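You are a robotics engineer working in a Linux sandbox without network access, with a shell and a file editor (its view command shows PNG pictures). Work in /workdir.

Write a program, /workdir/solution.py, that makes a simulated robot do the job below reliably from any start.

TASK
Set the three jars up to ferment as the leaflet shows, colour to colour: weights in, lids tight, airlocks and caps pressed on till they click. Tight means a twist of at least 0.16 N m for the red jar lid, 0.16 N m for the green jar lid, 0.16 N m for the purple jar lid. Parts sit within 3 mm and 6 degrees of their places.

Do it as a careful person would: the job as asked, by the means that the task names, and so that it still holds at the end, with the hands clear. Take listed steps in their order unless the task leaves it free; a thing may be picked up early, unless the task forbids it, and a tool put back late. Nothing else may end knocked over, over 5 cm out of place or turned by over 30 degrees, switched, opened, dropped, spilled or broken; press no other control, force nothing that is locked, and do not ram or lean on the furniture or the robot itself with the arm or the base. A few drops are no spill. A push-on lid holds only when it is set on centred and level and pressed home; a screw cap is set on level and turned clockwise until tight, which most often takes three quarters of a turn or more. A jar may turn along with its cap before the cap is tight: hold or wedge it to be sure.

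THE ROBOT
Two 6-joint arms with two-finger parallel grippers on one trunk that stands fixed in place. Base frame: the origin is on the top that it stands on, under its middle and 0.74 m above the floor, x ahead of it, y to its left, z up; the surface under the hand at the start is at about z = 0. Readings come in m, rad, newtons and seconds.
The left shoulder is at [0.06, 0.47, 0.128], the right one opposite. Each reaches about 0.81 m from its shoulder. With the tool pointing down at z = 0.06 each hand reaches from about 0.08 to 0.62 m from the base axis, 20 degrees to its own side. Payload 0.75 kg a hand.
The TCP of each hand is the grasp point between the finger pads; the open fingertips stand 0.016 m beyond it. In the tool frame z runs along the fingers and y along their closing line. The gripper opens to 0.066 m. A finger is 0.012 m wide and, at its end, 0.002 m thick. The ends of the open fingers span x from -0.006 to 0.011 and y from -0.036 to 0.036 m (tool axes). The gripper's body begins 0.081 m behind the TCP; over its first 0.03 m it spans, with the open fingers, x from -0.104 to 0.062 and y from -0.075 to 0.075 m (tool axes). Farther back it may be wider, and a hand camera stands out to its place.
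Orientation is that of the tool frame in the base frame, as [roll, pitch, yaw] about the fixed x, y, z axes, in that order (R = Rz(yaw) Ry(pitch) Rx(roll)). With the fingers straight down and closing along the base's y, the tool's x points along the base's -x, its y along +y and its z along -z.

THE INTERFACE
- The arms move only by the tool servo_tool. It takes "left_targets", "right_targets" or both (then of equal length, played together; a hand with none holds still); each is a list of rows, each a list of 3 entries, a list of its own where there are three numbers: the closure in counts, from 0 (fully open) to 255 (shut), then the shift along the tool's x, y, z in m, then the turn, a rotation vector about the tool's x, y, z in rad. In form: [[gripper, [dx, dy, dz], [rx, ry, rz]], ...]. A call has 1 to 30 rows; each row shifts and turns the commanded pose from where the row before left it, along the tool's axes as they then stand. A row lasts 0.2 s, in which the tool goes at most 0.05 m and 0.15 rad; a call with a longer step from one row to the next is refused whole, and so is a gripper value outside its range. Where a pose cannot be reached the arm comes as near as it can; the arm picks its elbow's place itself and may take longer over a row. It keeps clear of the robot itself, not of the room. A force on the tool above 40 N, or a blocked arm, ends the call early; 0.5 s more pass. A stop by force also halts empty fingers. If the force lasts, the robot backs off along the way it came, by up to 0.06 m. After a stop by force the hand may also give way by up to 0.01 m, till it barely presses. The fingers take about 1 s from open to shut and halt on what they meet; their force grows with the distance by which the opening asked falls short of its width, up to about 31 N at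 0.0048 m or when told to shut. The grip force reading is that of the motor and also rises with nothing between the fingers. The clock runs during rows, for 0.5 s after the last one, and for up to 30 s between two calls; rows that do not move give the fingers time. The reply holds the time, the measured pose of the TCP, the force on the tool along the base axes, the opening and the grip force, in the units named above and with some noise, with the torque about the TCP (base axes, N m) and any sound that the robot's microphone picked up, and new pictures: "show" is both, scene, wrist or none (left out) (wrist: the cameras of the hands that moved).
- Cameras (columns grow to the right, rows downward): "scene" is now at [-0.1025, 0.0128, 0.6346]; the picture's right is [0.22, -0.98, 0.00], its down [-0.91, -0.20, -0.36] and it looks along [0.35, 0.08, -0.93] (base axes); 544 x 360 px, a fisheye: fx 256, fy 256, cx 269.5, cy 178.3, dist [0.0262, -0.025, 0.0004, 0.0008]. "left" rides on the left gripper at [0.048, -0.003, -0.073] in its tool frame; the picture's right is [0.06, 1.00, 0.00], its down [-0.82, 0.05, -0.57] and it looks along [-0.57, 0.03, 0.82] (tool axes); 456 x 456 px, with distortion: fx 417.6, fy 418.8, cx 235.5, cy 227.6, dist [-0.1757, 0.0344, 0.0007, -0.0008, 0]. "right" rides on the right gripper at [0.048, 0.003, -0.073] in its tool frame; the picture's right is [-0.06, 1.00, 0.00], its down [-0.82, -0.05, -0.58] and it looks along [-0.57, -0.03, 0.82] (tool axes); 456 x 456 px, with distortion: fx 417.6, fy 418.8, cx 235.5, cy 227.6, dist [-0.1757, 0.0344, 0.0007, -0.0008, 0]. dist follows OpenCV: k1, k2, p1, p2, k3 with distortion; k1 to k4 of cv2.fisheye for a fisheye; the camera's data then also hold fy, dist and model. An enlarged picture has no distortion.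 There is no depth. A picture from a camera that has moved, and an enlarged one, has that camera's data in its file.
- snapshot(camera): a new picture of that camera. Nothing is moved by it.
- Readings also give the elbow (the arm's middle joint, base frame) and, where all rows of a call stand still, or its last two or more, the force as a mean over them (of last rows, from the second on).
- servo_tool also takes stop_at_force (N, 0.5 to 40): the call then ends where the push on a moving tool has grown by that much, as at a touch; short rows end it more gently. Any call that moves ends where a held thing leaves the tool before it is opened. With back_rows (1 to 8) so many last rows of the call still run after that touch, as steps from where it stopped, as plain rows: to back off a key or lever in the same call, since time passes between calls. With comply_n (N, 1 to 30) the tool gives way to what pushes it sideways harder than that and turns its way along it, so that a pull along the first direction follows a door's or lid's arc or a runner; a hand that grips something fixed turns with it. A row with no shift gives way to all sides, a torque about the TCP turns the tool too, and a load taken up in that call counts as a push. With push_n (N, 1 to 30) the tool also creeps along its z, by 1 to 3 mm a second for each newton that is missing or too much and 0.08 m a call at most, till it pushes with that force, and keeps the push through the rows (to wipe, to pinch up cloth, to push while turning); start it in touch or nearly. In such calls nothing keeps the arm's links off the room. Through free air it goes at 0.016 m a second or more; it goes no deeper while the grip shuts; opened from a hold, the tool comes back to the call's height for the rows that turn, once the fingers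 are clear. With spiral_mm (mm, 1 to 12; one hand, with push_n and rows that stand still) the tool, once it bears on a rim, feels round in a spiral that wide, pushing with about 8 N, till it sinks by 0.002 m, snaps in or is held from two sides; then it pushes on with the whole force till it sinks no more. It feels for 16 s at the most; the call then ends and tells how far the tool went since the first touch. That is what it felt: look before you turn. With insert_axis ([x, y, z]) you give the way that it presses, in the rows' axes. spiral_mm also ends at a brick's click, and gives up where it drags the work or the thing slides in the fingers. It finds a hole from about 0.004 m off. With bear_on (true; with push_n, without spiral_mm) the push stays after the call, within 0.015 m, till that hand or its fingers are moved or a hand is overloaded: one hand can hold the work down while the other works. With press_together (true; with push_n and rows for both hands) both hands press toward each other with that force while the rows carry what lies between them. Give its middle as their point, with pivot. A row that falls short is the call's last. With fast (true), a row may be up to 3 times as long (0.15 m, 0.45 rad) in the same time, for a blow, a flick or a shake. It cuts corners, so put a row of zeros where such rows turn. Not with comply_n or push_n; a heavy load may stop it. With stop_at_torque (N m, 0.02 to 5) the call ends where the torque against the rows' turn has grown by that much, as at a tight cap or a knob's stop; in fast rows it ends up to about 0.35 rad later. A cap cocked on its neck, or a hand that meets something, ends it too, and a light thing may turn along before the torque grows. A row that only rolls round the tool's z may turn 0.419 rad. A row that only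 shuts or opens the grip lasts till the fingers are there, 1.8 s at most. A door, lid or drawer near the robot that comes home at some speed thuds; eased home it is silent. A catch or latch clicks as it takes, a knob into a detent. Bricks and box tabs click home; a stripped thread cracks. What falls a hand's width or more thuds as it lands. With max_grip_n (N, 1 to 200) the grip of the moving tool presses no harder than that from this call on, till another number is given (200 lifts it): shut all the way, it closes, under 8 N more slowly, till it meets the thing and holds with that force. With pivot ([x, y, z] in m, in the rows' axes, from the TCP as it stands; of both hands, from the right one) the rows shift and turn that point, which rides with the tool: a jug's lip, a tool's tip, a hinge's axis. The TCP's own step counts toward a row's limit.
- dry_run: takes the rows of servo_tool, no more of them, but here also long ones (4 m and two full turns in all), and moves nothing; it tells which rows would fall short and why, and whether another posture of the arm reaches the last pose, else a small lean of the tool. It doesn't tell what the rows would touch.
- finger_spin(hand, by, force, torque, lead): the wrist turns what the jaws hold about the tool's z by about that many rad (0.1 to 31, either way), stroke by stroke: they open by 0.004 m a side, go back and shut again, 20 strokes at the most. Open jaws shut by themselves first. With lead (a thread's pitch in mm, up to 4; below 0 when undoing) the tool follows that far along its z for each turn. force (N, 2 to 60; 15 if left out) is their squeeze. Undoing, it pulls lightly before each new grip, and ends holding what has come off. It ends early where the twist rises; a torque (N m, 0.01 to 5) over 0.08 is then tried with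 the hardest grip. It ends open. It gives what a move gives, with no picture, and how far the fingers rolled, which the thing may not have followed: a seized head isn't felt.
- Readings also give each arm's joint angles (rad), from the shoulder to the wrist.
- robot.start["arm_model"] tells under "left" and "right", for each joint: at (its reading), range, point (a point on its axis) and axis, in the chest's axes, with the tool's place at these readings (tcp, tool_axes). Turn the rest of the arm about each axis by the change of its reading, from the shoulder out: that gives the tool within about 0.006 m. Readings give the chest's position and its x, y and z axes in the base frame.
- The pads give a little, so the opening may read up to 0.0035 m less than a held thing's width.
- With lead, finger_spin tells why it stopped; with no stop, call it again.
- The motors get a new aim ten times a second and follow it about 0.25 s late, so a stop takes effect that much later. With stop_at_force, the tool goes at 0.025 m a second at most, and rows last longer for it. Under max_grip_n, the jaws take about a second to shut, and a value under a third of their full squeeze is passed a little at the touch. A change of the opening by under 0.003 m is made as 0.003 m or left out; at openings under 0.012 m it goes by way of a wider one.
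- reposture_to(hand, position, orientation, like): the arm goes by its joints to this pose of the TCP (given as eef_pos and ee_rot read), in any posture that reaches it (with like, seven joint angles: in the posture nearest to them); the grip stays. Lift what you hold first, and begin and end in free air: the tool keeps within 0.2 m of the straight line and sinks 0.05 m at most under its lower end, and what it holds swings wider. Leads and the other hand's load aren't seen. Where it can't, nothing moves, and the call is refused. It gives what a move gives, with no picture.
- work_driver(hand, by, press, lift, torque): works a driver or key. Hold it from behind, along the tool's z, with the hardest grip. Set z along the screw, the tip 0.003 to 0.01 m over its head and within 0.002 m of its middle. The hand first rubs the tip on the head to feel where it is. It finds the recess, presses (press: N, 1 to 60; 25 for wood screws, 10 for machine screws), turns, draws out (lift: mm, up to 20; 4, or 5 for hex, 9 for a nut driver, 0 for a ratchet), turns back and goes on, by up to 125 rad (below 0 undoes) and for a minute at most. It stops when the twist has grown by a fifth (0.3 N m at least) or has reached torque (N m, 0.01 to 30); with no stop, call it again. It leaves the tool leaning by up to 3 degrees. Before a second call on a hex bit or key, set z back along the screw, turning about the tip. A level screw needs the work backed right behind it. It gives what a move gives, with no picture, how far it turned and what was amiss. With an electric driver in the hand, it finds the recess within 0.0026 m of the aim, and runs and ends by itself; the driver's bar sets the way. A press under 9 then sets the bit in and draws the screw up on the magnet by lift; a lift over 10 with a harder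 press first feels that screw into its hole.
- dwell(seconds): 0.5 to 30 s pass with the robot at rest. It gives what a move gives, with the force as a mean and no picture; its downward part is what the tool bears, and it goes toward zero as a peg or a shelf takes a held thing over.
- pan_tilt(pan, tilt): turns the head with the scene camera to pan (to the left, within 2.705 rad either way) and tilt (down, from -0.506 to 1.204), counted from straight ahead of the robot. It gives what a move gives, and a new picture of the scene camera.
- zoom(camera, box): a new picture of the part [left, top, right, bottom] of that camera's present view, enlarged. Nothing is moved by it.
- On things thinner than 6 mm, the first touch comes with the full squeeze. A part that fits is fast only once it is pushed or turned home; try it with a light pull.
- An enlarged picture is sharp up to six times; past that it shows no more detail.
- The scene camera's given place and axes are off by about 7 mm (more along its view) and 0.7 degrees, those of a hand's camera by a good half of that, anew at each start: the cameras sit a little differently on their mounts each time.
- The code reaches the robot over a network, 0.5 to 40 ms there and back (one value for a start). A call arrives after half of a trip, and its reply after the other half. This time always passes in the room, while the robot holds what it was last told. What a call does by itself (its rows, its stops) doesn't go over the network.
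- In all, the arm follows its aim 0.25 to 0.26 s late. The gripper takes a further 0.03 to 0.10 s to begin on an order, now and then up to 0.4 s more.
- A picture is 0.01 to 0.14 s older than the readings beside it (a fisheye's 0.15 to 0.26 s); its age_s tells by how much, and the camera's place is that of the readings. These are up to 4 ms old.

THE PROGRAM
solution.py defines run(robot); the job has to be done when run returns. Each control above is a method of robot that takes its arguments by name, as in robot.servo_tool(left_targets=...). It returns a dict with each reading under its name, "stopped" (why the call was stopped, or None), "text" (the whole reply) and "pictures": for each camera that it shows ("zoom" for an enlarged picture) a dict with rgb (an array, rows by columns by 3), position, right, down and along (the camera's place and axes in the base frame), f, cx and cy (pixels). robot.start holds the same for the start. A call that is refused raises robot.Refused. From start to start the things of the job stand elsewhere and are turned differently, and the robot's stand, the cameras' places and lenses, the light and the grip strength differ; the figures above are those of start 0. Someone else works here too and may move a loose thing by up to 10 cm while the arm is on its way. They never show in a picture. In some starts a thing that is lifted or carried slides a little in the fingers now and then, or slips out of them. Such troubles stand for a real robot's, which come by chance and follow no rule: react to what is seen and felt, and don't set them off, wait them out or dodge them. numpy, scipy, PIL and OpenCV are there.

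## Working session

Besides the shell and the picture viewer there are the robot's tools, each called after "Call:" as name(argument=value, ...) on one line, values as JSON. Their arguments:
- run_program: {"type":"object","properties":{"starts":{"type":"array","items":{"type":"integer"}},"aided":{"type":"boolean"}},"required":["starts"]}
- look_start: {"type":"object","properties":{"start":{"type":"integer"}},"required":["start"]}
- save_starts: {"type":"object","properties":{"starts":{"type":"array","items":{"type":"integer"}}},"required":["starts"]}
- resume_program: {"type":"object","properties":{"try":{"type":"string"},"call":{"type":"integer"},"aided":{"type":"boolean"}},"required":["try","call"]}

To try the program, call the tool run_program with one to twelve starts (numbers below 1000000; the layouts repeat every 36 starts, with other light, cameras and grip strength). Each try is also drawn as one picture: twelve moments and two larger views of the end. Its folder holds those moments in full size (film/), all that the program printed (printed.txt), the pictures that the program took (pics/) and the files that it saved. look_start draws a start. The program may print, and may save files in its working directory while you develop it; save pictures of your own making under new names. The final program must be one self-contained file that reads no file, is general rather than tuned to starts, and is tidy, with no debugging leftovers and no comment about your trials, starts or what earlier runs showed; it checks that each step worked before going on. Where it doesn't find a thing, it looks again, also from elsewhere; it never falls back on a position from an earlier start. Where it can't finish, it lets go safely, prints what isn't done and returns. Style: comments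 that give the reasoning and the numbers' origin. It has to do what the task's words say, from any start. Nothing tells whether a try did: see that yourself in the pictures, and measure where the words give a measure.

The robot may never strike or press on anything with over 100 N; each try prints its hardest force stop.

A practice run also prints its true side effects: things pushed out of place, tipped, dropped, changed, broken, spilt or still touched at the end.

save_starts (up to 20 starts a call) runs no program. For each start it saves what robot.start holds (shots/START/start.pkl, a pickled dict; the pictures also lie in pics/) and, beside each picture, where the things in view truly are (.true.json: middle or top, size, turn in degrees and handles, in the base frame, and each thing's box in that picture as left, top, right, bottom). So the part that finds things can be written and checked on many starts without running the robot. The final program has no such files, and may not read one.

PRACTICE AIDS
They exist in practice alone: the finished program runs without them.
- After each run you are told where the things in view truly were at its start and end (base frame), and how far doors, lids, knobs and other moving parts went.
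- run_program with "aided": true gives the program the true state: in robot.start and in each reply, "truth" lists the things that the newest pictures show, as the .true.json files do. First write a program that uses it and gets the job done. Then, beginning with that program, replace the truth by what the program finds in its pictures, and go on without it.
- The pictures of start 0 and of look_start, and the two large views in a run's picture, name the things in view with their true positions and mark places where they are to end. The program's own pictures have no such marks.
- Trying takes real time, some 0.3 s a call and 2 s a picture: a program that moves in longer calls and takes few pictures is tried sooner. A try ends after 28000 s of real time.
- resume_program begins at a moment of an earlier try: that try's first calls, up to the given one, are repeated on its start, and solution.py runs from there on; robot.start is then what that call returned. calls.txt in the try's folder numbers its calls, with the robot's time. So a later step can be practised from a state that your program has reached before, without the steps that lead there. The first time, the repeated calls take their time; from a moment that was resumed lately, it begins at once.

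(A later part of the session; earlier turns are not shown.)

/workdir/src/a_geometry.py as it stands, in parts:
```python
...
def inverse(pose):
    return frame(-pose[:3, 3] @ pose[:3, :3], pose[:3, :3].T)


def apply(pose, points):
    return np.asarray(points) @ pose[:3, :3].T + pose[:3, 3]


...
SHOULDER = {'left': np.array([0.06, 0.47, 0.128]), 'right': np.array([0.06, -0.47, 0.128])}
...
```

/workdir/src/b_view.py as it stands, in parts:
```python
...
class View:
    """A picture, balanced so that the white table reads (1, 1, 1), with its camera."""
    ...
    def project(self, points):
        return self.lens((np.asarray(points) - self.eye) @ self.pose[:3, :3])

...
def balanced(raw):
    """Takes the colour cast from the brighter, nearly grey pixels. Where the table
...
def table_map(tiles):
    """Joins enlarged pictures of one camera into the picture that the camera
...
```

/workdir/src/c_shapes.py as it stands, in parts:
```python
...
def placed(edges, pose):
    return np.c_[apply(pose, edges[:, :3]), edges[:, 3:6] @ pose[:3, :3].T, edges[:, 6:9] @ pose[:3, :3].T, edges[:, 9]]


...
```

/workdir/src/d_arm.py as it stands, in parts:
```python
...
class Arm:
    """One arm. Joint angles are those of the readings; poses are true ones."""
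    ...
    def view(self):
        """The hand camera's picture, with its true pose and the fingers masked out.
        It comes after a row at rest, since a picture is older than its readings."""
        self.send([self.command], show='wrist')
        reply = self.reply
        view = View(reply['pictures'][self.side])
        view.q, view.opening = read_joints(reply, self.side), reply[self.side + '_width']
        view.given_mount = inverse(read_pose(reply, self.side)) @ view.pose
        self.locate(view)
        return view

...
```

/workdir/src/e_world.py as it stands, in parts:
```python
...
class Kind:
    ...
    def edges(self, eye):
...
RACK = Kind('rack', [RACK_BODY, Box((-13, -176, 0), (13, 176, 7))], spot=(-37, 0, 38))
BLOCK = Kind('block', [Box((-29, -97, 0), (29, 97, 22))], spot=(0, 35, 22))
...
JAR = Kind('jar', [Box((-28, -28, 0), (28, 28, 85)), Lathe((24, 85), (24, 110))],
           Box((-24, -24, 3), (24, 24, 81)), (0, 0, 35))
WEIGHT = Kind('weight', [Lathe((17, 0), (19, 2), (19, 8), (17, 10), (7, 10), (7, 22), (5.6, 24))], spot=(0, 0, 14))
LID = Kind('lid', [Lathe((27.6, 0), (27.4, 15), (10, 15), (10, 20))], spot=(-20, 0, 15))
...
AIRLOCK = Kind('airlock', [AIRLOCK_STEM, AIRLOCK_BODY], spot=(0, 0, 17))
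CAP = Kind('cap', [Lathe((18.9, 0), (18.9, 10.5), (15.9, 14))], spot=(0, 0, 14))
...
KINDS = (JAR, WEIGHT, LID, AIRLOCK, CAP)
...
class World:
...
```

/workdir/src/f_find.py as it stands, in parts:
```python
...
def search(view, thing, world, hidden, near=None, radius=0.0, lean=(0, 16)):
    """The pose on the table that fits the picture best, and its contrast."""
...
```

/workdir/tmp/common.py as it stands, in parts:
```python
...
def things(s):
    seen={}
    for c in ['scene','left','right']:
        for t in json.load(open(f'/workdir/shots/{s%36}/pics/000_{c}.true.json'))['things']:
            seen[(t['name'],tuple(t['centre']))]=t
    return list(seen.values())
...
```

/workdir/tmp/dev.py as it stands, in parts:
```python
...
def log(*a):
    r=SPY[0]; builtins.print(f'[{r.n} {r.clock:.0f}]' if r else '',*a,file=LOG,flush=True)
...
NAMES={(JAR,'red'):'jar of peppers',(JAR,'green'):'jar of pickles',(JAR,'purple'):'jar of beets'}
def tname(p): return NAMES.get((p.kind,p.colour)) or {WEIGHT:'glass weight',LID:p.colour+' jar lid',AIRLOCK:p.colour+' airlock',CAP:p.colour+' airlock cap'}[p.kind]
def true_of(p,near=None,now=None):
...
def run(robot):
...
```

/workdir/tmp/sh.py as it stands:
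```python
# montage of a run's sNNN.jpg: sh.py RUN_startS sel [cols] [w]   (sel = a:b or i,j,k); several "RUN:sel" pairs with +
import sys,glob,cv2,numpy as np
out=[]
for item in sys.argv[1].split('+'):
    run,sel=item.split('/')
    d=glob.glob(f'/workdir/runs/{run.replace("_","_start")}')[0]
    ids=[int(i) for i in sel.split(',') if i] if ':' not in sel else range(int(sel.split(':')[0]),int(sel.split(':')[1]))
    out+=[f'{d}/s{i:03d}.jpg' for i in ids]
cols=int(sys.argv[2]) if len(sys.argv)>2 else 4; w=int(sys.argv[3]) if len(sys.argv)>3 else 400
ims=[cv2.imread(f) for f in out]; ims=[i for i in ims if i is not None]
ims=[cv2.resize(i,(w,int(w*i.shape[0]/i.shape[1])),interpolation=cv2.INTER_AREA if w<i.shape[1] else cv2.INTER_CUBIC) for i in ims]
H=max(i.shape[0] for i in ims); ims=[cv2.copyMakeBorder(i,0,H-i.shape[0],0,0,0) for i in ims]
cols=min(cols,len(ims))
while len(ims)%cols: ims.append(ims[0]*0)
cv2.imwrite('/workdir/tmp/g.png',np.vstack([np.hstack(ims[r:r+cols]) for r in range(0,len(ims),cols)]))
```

View /workdir/tmp/g.png

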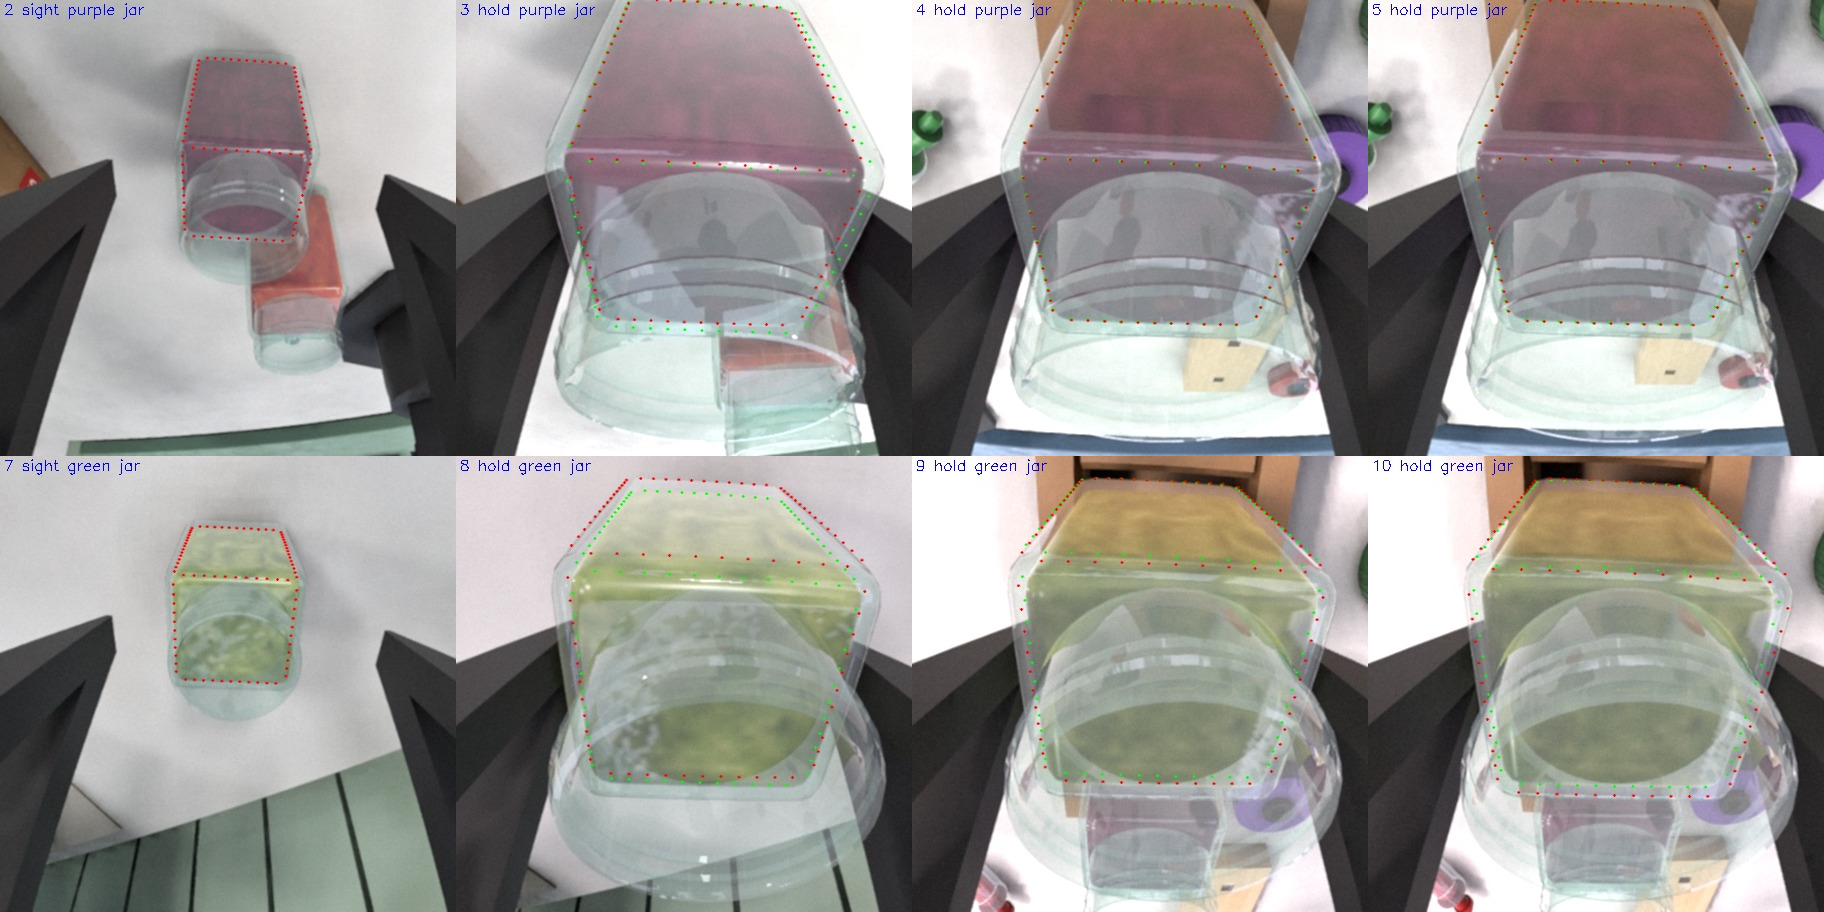

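```bash
cd /workdir && cat > tmp/lg.sh <<'E'
#!/bin/bash
# lg.sh RUN_S [grep -v pattern]: log without noise
sed '/Traceback/,$d' /workdir/runs/${1/_/_start}/log.txt | grep -v "${2:-BAD}" | sed 's/  */ /g; s/weight for the //; s/tilt est/tilt/' | cut -c1-170
E
chmod +x tmp/lg.sh; tmp/lg.sh 030_12 | sed -n '4,200p' | grep -v "survey\|lined up"; python tmp/sh.py 030_9/1,2,3,4+030_11/4,5,6,7 4 456
```

```text
[64 147] ======== fit purple jar (state 64) cpu 28
[73 158] pick purple jar left lean -24 cpu 30
[75 164] sight LOST purple jar at [328.3 342.6 55. ] true-est [-62.3 -12.6 -0. ] tilt 0 true 0 s2
[75 164] PRINT purple jar: the purple jar is not where it was
[84 168] changed: jar of beets [266. 330. 55.] tilt 0 from [349. 340. 55.]
[84 168] pick purple jar left lean -24 cpu 33
[86 175] sight purple jar chg [-4.7 -1.7 1.3] at [240.8 330.6 56.3] true-est [25.2 -0.6 -1.3] tilt 0 true 0 s4
[94 185] hold purple jar w=55.7 chg [-0.6 0.1 -0. ] [-0.7 -1.8 0.1] at [241.4 331. 71. ] true-est [24.6 -1. -2. ] tilt 2 true 0 s5
[96 193] hold purple jar w=55.7 chg [-0.6 -0.1 -0.8] [-0.1 0.2 0.2] at [ 271.9 -104.5 99.6] true-est [23.1 -0.5 -3.6] tilt 1 true 3 s6
[101 197] hold purple jar w=55.7 chg [ 0.1 -0.1 -0.6] [ 0.7 1.7 -0.6] at [ 275.7 -104.8 100.5] true-est [23.3 -1.2 -3.5] tilt 2 true 2 s7
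[110 206] lower to 18.0 off [ 0.1 0.7 16.6] [0.2 0.1 0. ] F [ 1. -2. 3.] Tz -0.12 w 55.7
[111 208] lower to -3.0 off [ 0.4 -1. 3.5] [-0.5 -0.2 0. ] F [ 6. -8. 14.] Tz -0.06 w 55.7
[112 209] let go purple jar off [ 0.3 -0.9 3.5] [ -0.3 -0.7 -90. ] F [-3. 4. -7.] Tz 0.07 w 55.7
[114 213] ======== fit green jar (state 114) cpu 34
[123 219] changed: jar of beets [ 300. -105. 65.] tilt 0 from [266. 330. 55.]
[123 219] pick green jar left lean -0 cpu 36
[125 227] sight green jar chg [-2. -2.9 0.4] at [ 40.5 169.8 55.5] true-est [23.5 -0.8 -0.5] tilt 0 true 0 s9
[132 237] hold green jar w=55.7 chg [ 4.3 -0.2 -2.8] [-0.5 0.5 -0.4] at [ 40.3 170.5 68.1] true-est [21.7 -4.5 -3.1] tilt 1 true 1 s10
[134 245] hold green jar w=55.7 chg [ 0.1 0.3 -0.3] [-0.3 0. 0.4] at [281.2 6.5 105.3] true-est [23.8 -4.5 -3.3] tilt 1 true 1 s11
[136 247] hold green jar w=55.7 chg [ 0.1 0.1 -0. ] [ 0. -0.1 0.4] at [276.3 0.9 98. ] true-est [23.7 -4.9 -3. ] tilt 0 true 0 s12
[145 255] lower to 18.0 off [ 1.1 2. 17.4] [0.4 0.2 0. ] F [ 2. -1. 2.] Tz -0.05 w 55.7
[146 257] lower to -3.0 off [1.1 2.2 3.6] [ 0.3 0.1 -0. ] F [ 5. -5. 18.] Tz -0.06 w 55.7
[147 258] let go green jar off [1.3 2.1 3.5] [ 0.1 0.1 -90. ] F [ 2. -3. -4.] Tz -0.03 w 55.7
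[149 262] ======== fit red jar (state 149) cpu 37
[158 267] changed: jar of pickles [301. 0. 65.] tilt 0 from [ 64. 169. 55.]
[158 267] pick red jar left lean -0 cpu 39
[160 275] sight red jar chg [-1.7 -0.5 0.5] at [140.2 105.5 55.5] true-est [23.8 -1.5 -0.5] tilt 0 true 0 s14
[171 288] hold red jar w=55.7 chg [3.2 0. 1.6] [0. 0. 0.] at [136.4 108.4 62.1] true-est [26.6 -2.4 0.9] tilt 0 true 0 s15
[173 293] hold red jar w=55.7 chg [ 0.3 -0. 0.3] [-0. 0.9 -0.6] at [276.8 108.2 98. ] true-est [23.2 -4.2 2. ] tilt 1 true 1 s16
[176 296] hold red jar w=55.7 chg [-0.2 -0.1 -2.6] [-0. 0.5 -0.1] at [275.6 107. 100.8] true-est [23.4 -4. -0.8] tilt 0 true 1 s17
[185 304] lower to 18.0 off [ 1.2 2.2 22. ] [ 0.3 -0. 0.1] F [ 4. -5. 15.] Tz 0.00 w 55.7
[186 306] lower to -3.0 off [ 1.5 0.4 20.7] [-0.8 -0.7 0.1] F [-3. 8. 35.] Tz -0.13 w 55.7
[187 308] lower to 32.0 off [-0.3 -1.2 30.9] [-0.3 -0.4 -0.1] F [-9. 13. -7.] Tz 0.01 w 55.7
[190 312] lower to 18.0 off [ 0.4 -0.7 18.3] [0.1 0.1 0.1] F [ 2. -0. 2.] Tz -0.04 w 55.7
[191 313] lower to -3.0 off [ 1.1 -0.8 1.2] [0. 0.1 0. ] F [ 4. -4. 14.] Tz 0.03 w 55.7
[192 315] let go red jar off [0.4 1.3 1.2] [ 0. 0. -90.] F [ 1. -1. -4.] Tz 0.03 w 55.7
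[194 319] ======== fit purple jar (state 194) cpu 40
[203 323] changed: jar of peppers [300. 104. 65.] tilt 0 from [164. 104. 55.]
[203 323] free spot purple jar [160. 100. 0.] 1s
[203 323] pick purple jar left lean -0 cpu 43
[205 332] sight purple jar chg [-1.4 -1.6 -1.7] at [150.1 206. 10.3] true-est [23.9 -1. 1.7] tilt 0 true 0 s19
[213 341] hold purple jar w=12.5 chg [-0.2 0. -0.2] [ 0.2 0.5 -0. ] at [150.4 204.4 23.2] true-est [23.6 -0.4 1.8] tilt 0 true 0 s20
[215 345] hold purple jar w=12.5 chg [-0.3 -0.5 0.6] [ 0.1 0.2 -0. ] at [157.3 99.3 24.7] true-est [24.7 -1.3 1.3] tilt 0 true 1 s21
[218 348] lower to -2.0 off [-0.7 0.2 -2.2] [ 0.1 -0. 0. ] F [ 2. -3. 14.] Tz -0.01 w 12.5
[218 348] let go purple jar off [-0.7 0.2 -2.2] [ 0.1 -0. 0. ] F [ 2. -3. 14.] Tz -0.01 w 12.5
[221 358] pick purple jar right lean -0 cpu 44
[224 368] sight purple jar chg [ 0.6 0.3 -0.2] at [160.6 100.3 11.8] true-est [23.4 -1.3 0.2] tilt 0 true 0 s22
[235 380] hold purple jar w=12.5 chg [-3.2 0.2 1.9] [ 0.2 0.3 -0. ] at [157.9 104.3 30.9] true-est [23.1 -1.3 2.1] tilt 1 true 1 s23
[237 386] hold purple jar w=12.5 chg [ 0.3 -0.3 -0.6] [-0.2 -0.6 -0. ] at [ 276.8 -104.3 130.5] true-est [24.2 -0.7 2.5] tilt 0 true 0 s24
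[242 391] lower to 16.0 off [ 0.4 1.5 15.8] [-0.1 -0. -0. ] F [1. 1. 6.] Tz 0.01 w 12.5
[246 396] lower to -3.0 off [-0.1 0.5 -0.8] [ 0.2 -0.2 -0.1] F [1. 1. 5.] Tz 0.01 w 12.5
[247 397] let go purple jar off [-0.2 0.3 -0.5] [-0. -0.3 74.9] F [-0. -0. -2.] Tz 0.00 w 12.5
[249 399] ======== fit green jar (state 249) cpu 46
[258 404] changed: glass weight [ 300. -104. 106.] tilt 0 
[258 404] pick green jar left lean -0 cpu 48
[260 412] sight green jar chg [ 0.1 0.7 -1.4] at [292.3 222.4 10.6] true-est [23.7 -1.4 1.4] tilt 0 true 0 s26
[268 421] hold green jar w=12.5 chg [-0.3 0.6 1. ] [-0.2 0.8 0. ] at [291.9 224.4 21.6] true-est [24.1 -2.4 2.4] tilt 1 true 0 s27
[270 427] hold green jar w=12.5 chg [ 0.7 -0.7 0.3] [ 0.1 0.1 -0. ] at [273. 1.4 141.8] true-est [23. -0.4 2.2] tilt 1 true 1 s28
[275 432] hold green jar w=12.5 chg [-0.3 0. -0.2] [ 0.3 -0.1 -0. ] at [275.7 0.7 138. ] true-est [23.3 -0.7 2. ] tilt 0 true 1 s29
[277 435] lower to 16.0 off [ 0.3 -1.1 17.3] [-0.1 0. 0. ] F [ 12. -22. 5.] Tz -0.03 w 12.5
[282 440] lower to -3.0 off [ 0.3 -0.6 -2. ] [-0.3 -0.1 -0.1] F [ 13. -23. 4.] Tz 0.00 w 12.5
[283 441] let go green jar off [ 0.8 -1.2 -0.3] [ -0.3 -0.5 -60.1] F [-1. 1. -2.] Tz -0.01 w 12.5
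[285 443] ======== fit red jar (state 285) cpu 50
[294 448] changed: glass weight [300. 0. 106.] tilt 0 
[294 448] pick red jar left lean -0 cpu 52
[296 454] sight red jar chg [ 0.7 -0.5 -2.2] at [316.5 434.5 9.7] true-est [24.5 -0.5 2.3] tilt 0 true 0 s31
[304 464] hold red jar w=12.5 chg [0.1 0.3 0.4] [-0.1 0. 0. ] at [317.7 434.4 24. ] true-est [24.3 -0.4 3. ] tilt 0 true 0 s32
[306 469] hold red jar w=12.5 chg [ 0.1 -0.5 0.4] [-0.1 0.7 0. ] at [275.2 107.6 133.3] true-est [23.8 -0.6 1.7] tilt 1 true 1 s33
[315 477] lower to 16.0 off [ 0.8 -0.8 17.1] [-0. 0. 0.3] F [ 0. -1. 5.] Tz -0.01 w 12.5
[318 481] lower to -3.0 off [ 0.6 -0.8 -1.5] [-0.4 -0.2 0.2] F [-4. 6. 4.] Tz -0.03 w 12.5
[319 482] let go red jar off [ 0.7 -0.9 -1.5] [ -0.2 -0.4 -59.8] F [-4. 4. -5.] Tz 0.05 w 12.5
[321 485] ======== fit red lid (state 321) cpu 53
[330 489] changed: glass weight [300. 105. 106.] tilt 0 
[330 489] free spot red lid [ 100. -100. 0.] 1s
[330 489] pick red lid right lean -0 cpu 55
[332 497] sight red lid chg [-4.4 3.9 2.8] at [ 69. -271.9 12.8] true-est [26. -3.1 -1.8] tilt 0 true 0 s35
[342 508] hold red lid w=54.8 chg [-0.9 -0.3 0.3] [-0.2 0.3 0. ] at [ 68.7 -271.6 23.4] true-est [26.3 -3.4 -2.4] tilt 0 true 0 s36
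[344 511] hold red lid w=54.8 chg [0.2 0.7 0.1] [ 0.1 0. -0. ] at [ 102.8 -101.2 22.4] true-est [25.2 -2.8 -1.4] tilt 0 true 1 s37
[349 516] lower to -2.0 off [0. 0.8 1.7] [0.2 0. 0.1] F [ 0. 5. 16.] Tz 0.04 w 54.8
[349 516] let go red lid off [0. 0.8 1.7] [0.2 0. 0.1] F [ 0. 5. 16.] Tz 0.04 w 54.8
[352 524] pick red lid left lean -0 cpu 56
[355 534] sight red lid chg [ 2. -1. 1.2] at [ 102. -101. 11.2] true-est [23. -1. -0.2] tilt 0 true 0 s38
[366 546] hold red lid w=53.9 chg [-0.1 0. -1.1] [-0.5 0.1 0. ] at [ 102.1 -104. 24.7] true-est [22.9 -1. -0.7] tilt 1 true 1 s39
[368 551] hold red lid w=53.9 chg [ 0.3 0.1 -0.5] [0.1 0.4 0. ] at [278.1 106.6 130.9] true-est [23.9 -1.6 -0.9] tilt 1 true 1 s40
[373 556] lower to 2.5 off [ 0.3 -0.1 7.6] [-0.3 -0.4 -0. ] F [ 5. -6. 18.] Tz 0.03 w 53.9
[388 627] reply: ['stopped in row 17 (left hand): the torque grew by the amount asked; the commanded pose is now the measured one']
[394 633] proof True off [-2.2 -1.5 8.6] [ -0.1 -0.4 117.6] F [ 1. -1. -2.] Tz -0.01 w 54.5
[394 633] PRINT red lid: the red lid sits askew on its thread
```

View /workdir/tmp/g.png

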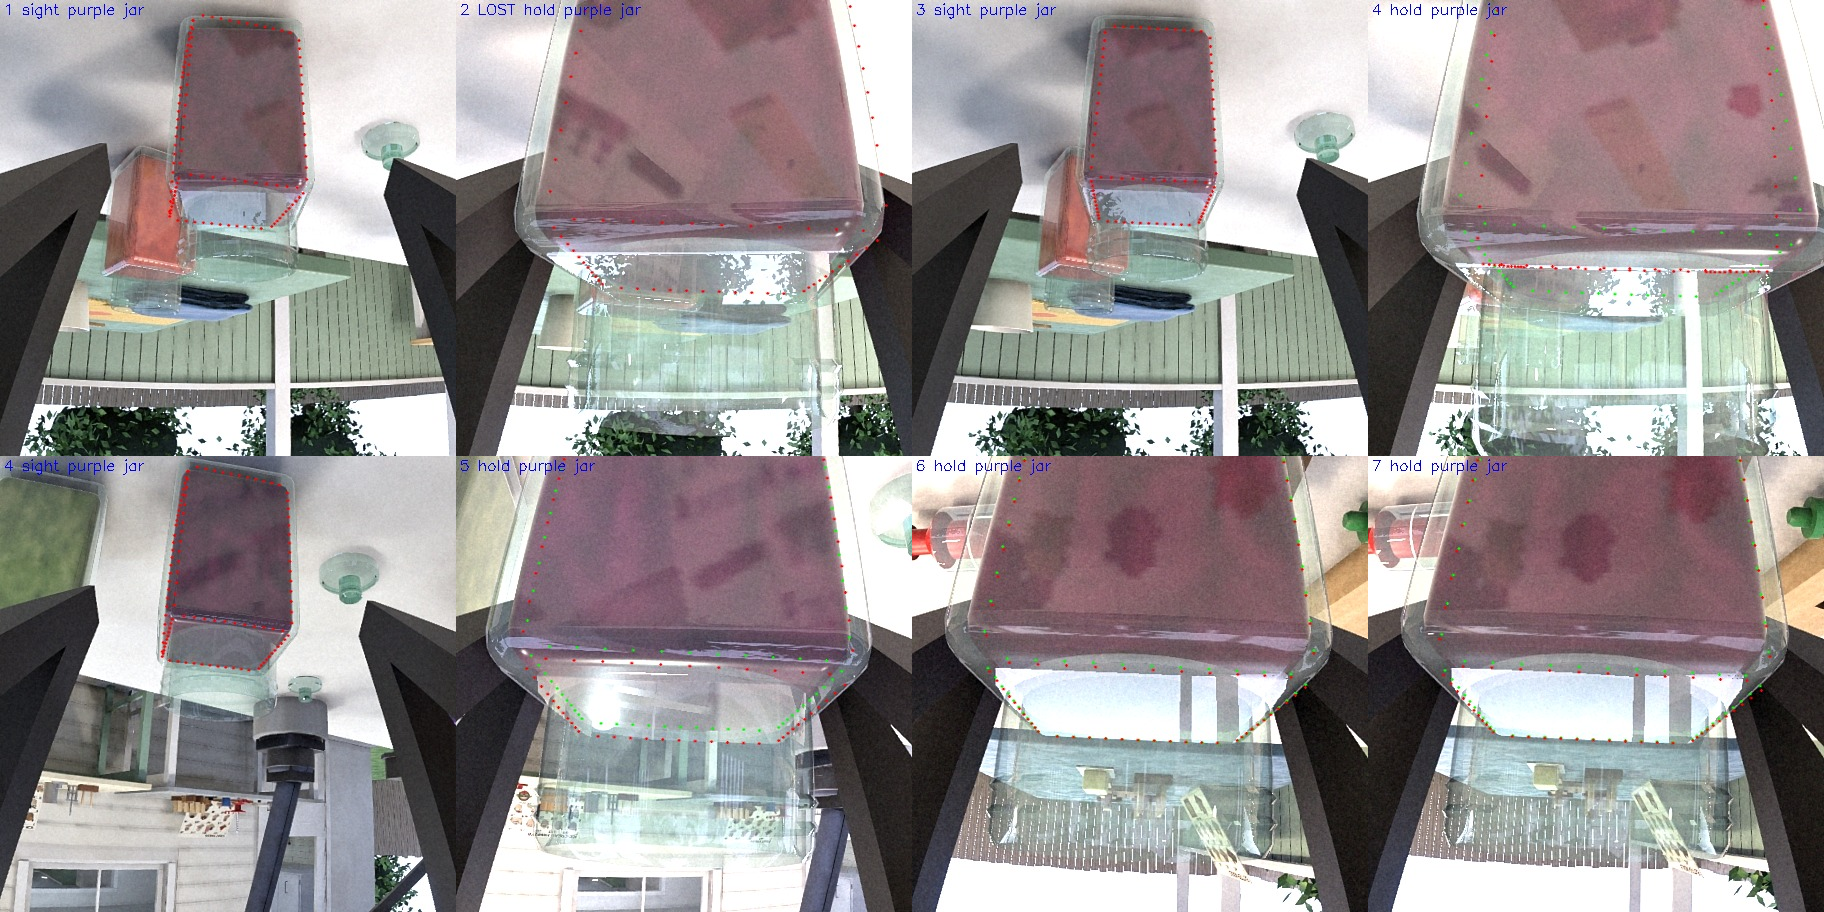

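```bash
cd /workdir && tmp/lg.sh 030_13 | grep -v "survey\|lined up" | awk '/PRINT/||/fit red lid/{f=1} /fit red lid/{g=1} g||/PRINT/||/calib/' | head -70; python tmp/sh.py 030_12/2,35,36,39,40,23,24,29 4 400
```

```text
[37 72] calibrated left [2. 3. 4. 1. 2. 3. 2. 4. 3. 2. 3. 4.] err [-0.1 0.9 -0. 0.7 1.5 1.2 -0. -0.1 -0.3 -0.2] [-10.6 2.1 1.7 -0.3 -0.7 1.1] mount [ 2.7 -4.5 -5.8]
[64 138] calibrated right [ 3. 11. 7. 3. 3. 3. 3. 2. 3. 6. 2. 9.] err [-0.8 -0.6 -1.1 0.5 2.9 -5. -0. 0.3 0.3 -0.4] [-12.3 1.9 -5. 0. 0.5 2.7] mount [ 4.3 -1.1 -5.3]
[243 375] ======== fit red lid (state 243) cpu 41
[252 379] changed: glass weight [349. 206. 106.] tilt 0 
[252 379] free spot red lid [220. 40. 0.] 1s
[252 379] pick red lid right lean -0 cpu 45
[254 387] sight red lid chg [-4.8 -0.3 -1.6] at [ 270. -282.7 8.5] true-est [17. -2.3 2.5] tilt 0 true 0 s27
[261 396] hold red lid w=54.1 chg [-1. 0.5 0.7] [ 1. -0.5 0. ] at [ 266.8 -283. 19.3] true-est [17.2 -3. 2.7] tilt 1 true 1 s28
[263 403] hold red lid w=54.1 chg [-0.3 -0.6 0.1] [ 0. -0.1 -0. ] at [223.1 40.7 20.4] true-est [14.9 -1.7 1.6] tilt 0 true 1 s29
[267 407] lower to -2.0 off [-0.6 -1.4 -0.5] [-0.3 0.1 0. ] F [ -7. -18. 4.] Tz 0.00 w 54.1
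[267 407] let go red lid off [-0.6 -1.4 -0.5] [-0.3 0.1 0. ] F [ -7. -18. 4.] Tz 0.00 w 54.1
[271 417] pick red lid left lean -0 cpu 46
[274 426] sight red lid chg [-0.8 -1.8 1.4] at [219.2 38.2 11.4] true-est [14.8 -2.2 -0.4] tilt 0 true 0 s30
[281 434] hold red lid w=54.5 chg [0.2 0.1 0.7] [ 0.5 4. -0. ] at [219.8 36.9 21.1] true-est [14.2 -2.9 -0.1] tilt 4 true 4 s31
[283 441] hold red lid w=54.5 chg [-0.6 0.1 0.2] [ 0.1 0. -0. ] at [335.6 207.4 134.4] true-est [13.4 -1.4 0.6] tilt 1 true 0 s32
[286 445] lower to 2.5 off [ 0.6 -1. 6.4] [-0.3 -0.1 0.1] F [ 4. -4. 19.] Tz 0.04 w 54.5
[301 512] reply: ['stopped in row 14 (left hand): the torque grew by the amount asked; the commanded pose is now the measured one']
[310 522] proof True off [ 2.1 -0.2 -0.5] [ 1.3 -0.4 117.5] F [-3. 2. -1.] Tz 0.00 w 54.5
[310 522] let go red lid off [ 2.1 -0.2 -0.5] [ 1.2 0.2 72.5] F [-3. 2. -1.] Tz 0.00 w 54.5
[312 524] ======== fit green lid (state 312) cpu 48
[321 528] changed: red jar lid [350. 205. 118.] tilt 0 from [ 287. -285. 11.]
[321 528] free spot green lid [220. 40. 0.] 1s
[321 528] pick green lid right lean -0 cpu 52
[323 537] sight green lid chg [-4.1 1.7 -1.6] at [ 241.5 -161.3 8.4] true-est [16.5 -2.7 2.6] tilt 0 true 0 s34
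[332 547] hold green lid w=54.9 chg [-1.3 0.3 -0.2] [ 1.2 -0.2 0. ] at [ 241.3 -160.7 19.6] true-est [16.7 -3.3 2.4] tilt 1 true 0 s35
[334 552] hold green lid w=54.9 chg [ 0.2 -0.4 0.1] [0.1 0.1 0. ] at [219.4 39.5 23.4] true-est [14.6 -2.5 1.6] tilt 0 true 1 s36
[337 556] lower to -2.0 off [-0.2 0.6 -0.2] [-0.1 0.4 0. ] F [-1. 1. 6.] Tz -0.01 w 54.9
[337 556] let go green lid off [-0.2 0.6 -0.2] [-0.1 0.4 0. ] F [-1. 1. 6.] Tz -0.01 w 54.9
[341 566] pick green lid left lean -0 cpu 53
[344 574] sight green lid chg [-0.1 0.8 1.7] at [219.9 40.8 11.7] true-est [15.1 -1.8 -0.7] tilt 0 true 0 s37
[352 584] hold green lid w=54.9 chg [-0.1 0.4 0.3] [ 0.1 0.2 -0. ] at [221.4 39.6 23.7] true-est [14.6 -2.6 -0.7] tilt 0 true 0 s38
[354 590] hold green lid w=54.9 chg [-1.1 -0.2 0.1] [ 0. -0.3 -0. ] at [337.3 101.8 133.4] true-est [13.7 -0.8 -0.4] tilt 0 true 0 s39
[358 594] lower to 2.5 off [ 0.2 -0.6 6.5] [-0.2 -0.1 -0.1] F [ 6. -6. 16.] Tz -0.03 w 54.9
[372 654] PRINT green lid: the green lid cannot be gripped anew
[372 654] let go green lid F [ 11. -14. 0.] Tz -0.03 w 18.8
[383 661] changed: green jar lid [350. 100. 118.] tilt 0 from [ 258. -164. 11.]
[383 661] PRINT green lid: the green lid is nowhere to be seen
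[391 661] PRINT green lid: the green lid is nowhere to be seen
[399 661] PRINT green lid: the green lid is nowhere to be seen
[399 661] ======== fit purple lid (state 399) cpu 65
[407 661] pick purple lid right lean -0 cpu 68
[409 679] sight purple lid chg [-3.9 3.8 -1.4] at [159.3 -83.9 8.6] true-est [15.7 -4.1 2.4] tilt 0 true 0 s44
[418 689] hold purple lid w=54.7 chg [-1.2 0.5 -0.4] [ 0.8 -0.7 0. ] at [159.1 -83.3 22.2] true-est [15.9 -4.7 1.8] tilt 1 true 0 s45
[420 695] hold purple lid w=54.7 chg [ 0.2 -0.2 0.1] [0.1 0.2 0. ] at [336. -3.7 142.5] true-est [16. -0.3 0.5] tilt 1 true 1 s46
[426 700] lower to 2.5 off [ 0.1 -0. 11.9] [ 0.6 -0.6 0.1] F [15. 24. 10.] Tz 0.02 w 54.7
[427 702] lower to 17.0 off [ 0.1 0.5 14. ] [-0. 0.1 0.1] F [-16. -25. -9.] Tz 0.00 w 54.7
[431 706] lower to 2.5 off [-0.4 -0.7 12.4] [ 0.6 -0.3 -0.2] F [12. 19. 7.] Tz 0.02 w 54.7
[432 707] lower to 17.0 off [ 0.3 -0.2 15.7] [-0.2 0.2 -0. ] F [-16. -25. -8.] Tz -0.01 w 54.7
[434 710] lower to 2.5 off [ 0.2 -0.6 6.3] [ 0. -0.1 -0.2] F [14. 24. 9.] Tz -0.05 w 54.7
[449 782] reply: ['stopped in row 18 (right hand): the torque grew by the amount asked; the commanded pose is now the measured one']
[453 786] proof True off [-0.6 0.6 7.8] [ 0.4 -0.2 105.1] F [ -8. -13. -3.] Tz 0.04 w 54.0
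[453 786] PRINT purple lid: the purple lid sits askew on its thread
```

View /workdir/tmp/g.png

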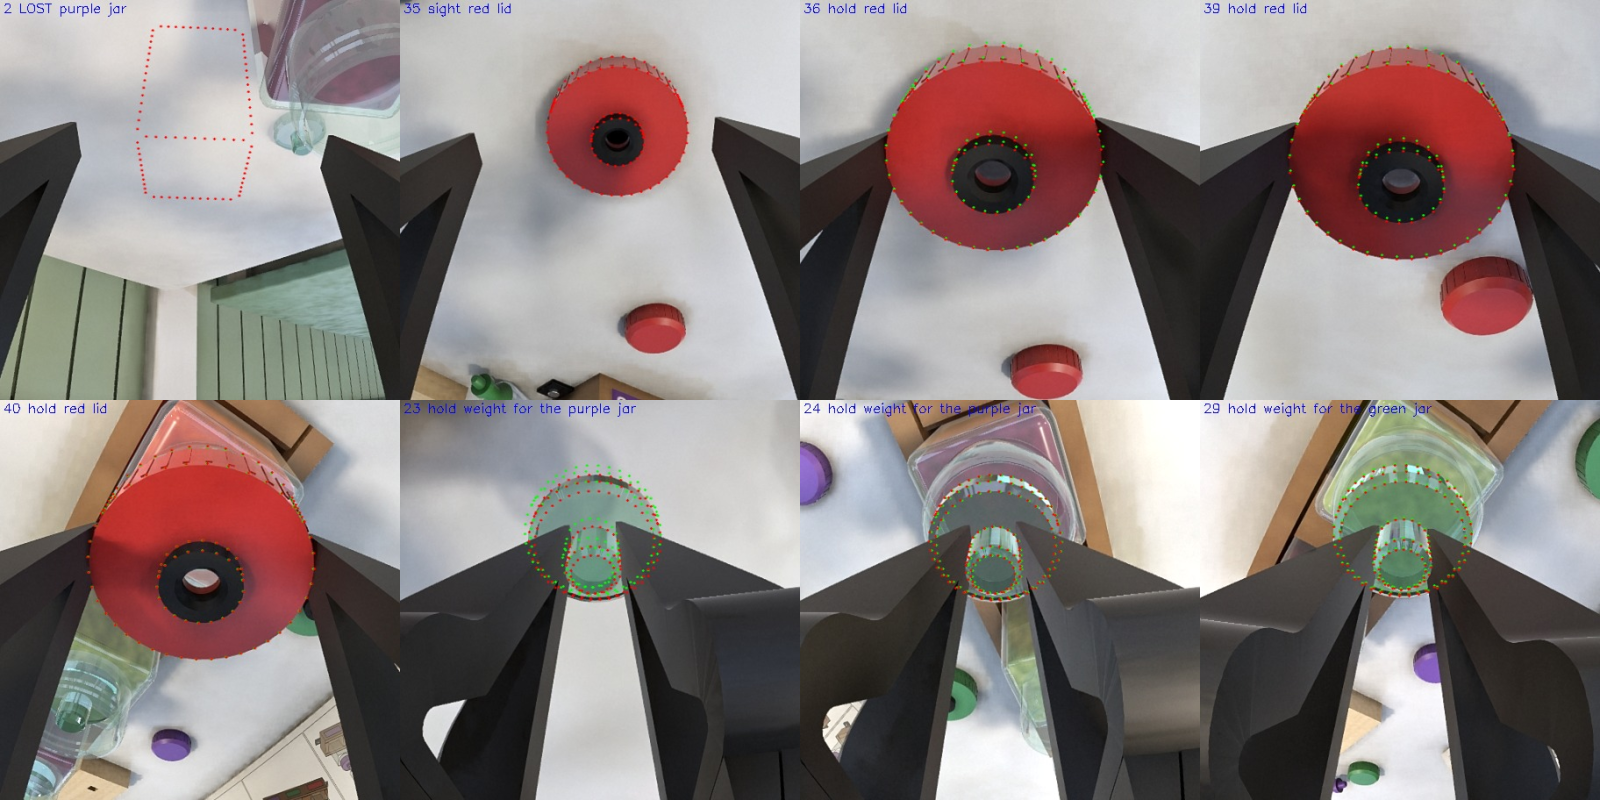

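```bash
cd /workdir && cat > tmp/dv.py <<'E'
import pickle,json,glob,sys,time,re
for _f in sorted(glob.glob('/workdir/src/[a-y]_*.py')): exec(compile(open(_f).read(),_f,'exec'))
np.set_printoptions(precision=2,suppress=True,linewidth=200)
def truths(s):
    seen={}
    for c in ['scene','left','right']:
        for t in json.load(open(f'/workdir/shots/{s%36}/pics/000_{c}.true.json'))['things']:
            seen[(t['name'],tuple(t['centre']))]=t
    return list(seen.values())
def img8(v,gain=200): return np.clip(v.rgb*gain,0,255).astype(np.uint8)[...,::-1].copy()
def draw(v,sets,scale=1,crop=None,gain=200,tag=''):
    im=img8(v,gain); o=np.zeros(2)
    if crop is not None:
        c=np.maximum(np.array(crop,int),0); im=im[c[1]:c[3],c[0]:c[2]]; o=c[:2]
    im=cv2.resize(im,None,fx=scale,fy=scale,interpolation=cv2.INTER_CUBIC if scale>1 else cv2.INTER_AREA)
    for uv,col in sets:
        for p in uv:
            if np.all(np.abs(p)<5000): cv2.circle(im,tuple(np.round(((p-o+0.5)*scale-0.5)*4).astype(int)),4,col,-1,cv2.LINE_AA,2)
    cv2.putText(im,tag,(3,14),0,0.5,(255,0,0))
    return im
def dots(v,kind,pose): return v.project(placed(kind.edges(apply(inverse(pose),v.eye)),pose)[:,:3])
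def montage(ims,cols,name='/workdir/tmp/g.png',w=None):
    if w: ims=[cv2.resize(i,(w,int(i.shape[0]*w/i.shape[1])),interpolation=cv2.INTER_AREA) for i in ims]
    H=max(i.shape[0] for i in ims);W=max(i.shape[1] for i in ims)
    ims=[cv2.copyMakeBorder(i,0,H-i.shape[0],0,W-i.shape[1],0) for i in ims]
    cols=min(cols,len(ims))
    while len(ims)%cols: ims.append(ims[0]*0)
    cv2.imwrite(name,np.vstack([np.hstack(ims[r:r+cols]) for r in range(0,len(ims),cols)]))
def load_map(s):
    log=pickle.load(open(f'/workdir/runs/012_start{s}/log.pkl','rb'))
    return table_map([t['pictures']['zoom'] for t in log['tiles']]),log
SS=(2,8,14,18,20,23,24,26,28,34)
def mkview(d):
    v=View.__new__(View); v.__dict__.update(d); v.channels={}
    if d['hidden'].dtype==np.uint8 and d['hidden'].ndim<2 or d['hidden'].shape[-1]==1:
        v.hidden=cv2.imdecode(d['hidden'],0).astype(np.float32)
        v.rgb=balanced(cv2.imdecode(d['raw'],1).astype(np.float32)) if d['rgb'] is None else cv2.imdecode(d['rgb'],1).astype(np.float32)/160
    else: v.rgb=v.rgb.astype(np.float32); v.hidden=v.hidden.astype(np.float32)
    return v
KIND={k.name:k for k in (*KINDS,RACK,BLOCK)}
def mkworld(ws):
    w=World()
    for t,d in zip(w.fixed+w.parts,ws['things']): t.__dict__.update(d)
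    w.__dict__.update(ws['rest']); return w
def mkarms(w,states):
    arms=[]
    for d in states:
        a=Arm.__new__(Arm); a.__dict__.update(d); a.held=None if d['held'] is None else w.parts[d['held']]; arms.append(a)
    return arms
class Shot:
    def __init__(s,run,n=None):
        s.fn=run if n is None else f'/workdir/runs/{run.replace("_","_start")}/s{n:03d}.pkl'; d=pickle.load(open(s.fn,'rb')); s.__dict__.update(d)
        s.name=re.sub(r'.*runs/(\d+)_start(\d+)/s0*(\d+).pkl',r'\1_\2/\3',s.fn)
        s.view=mkview(d['view']); s.world=mkworld(d['world']); s.arms=mkarms(s.world,d['arms']); s.sets=[(KIND[k],p) for k,p in d['sets']]
        if 'side' in d: s.arm=s.arms[list(SHOULDER).index(d['side'])]
def shots(runs,pat):
    for r in runs.split():
        for d in sorted(glob.glob(f'/workdir/runs/{r.replace("_","_start") if "_" in r else r+"_*"}')):
            for l in open(d+'/log.txt'):
                m=re.search(r' s(\d+)\s*$',l)
                if m and re.search(pat,l): yield Shot(f'{d}/s{int(m[1]):03d}.pkl')
NAMES={(JAR,'red'):'jar of peppers',(JAR,'green'):'jar of pickles',(JAR,'purple'):'jar of beets'}
def tname(p): return NAMES.get((p.kind,p.colour)) or {WEIGHT:'glass weight',LID:p.colour+' jar lid',AIRLOCK:p.colour+' airlock',CAP:p.colour+' airlock cap'}[p.kind]
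def true_of(p,near,now):
    c=[t for t in now if t['name']==tname(p)]
    return min(c,key=lambda t:np.linalg.norm(np.array(t['centre'])-near)) if c else None
E
cat > tmp/an30.py <<'E'
exec(open('/workdir/tmp/dv.py').read())
ims=[]
for r,n,c in (('030_1',7,(130,40,330,290)),('030_1',8,(70,0,456,456)),('030_12',14,(130,30,330,290))):
    s=Shot(r,n); ims.append(draw(s.view,[],900/(c[3]-c[1]),c))
montage(ims,3)
E
python tmp/an30.py
```

```text
(no output)
```

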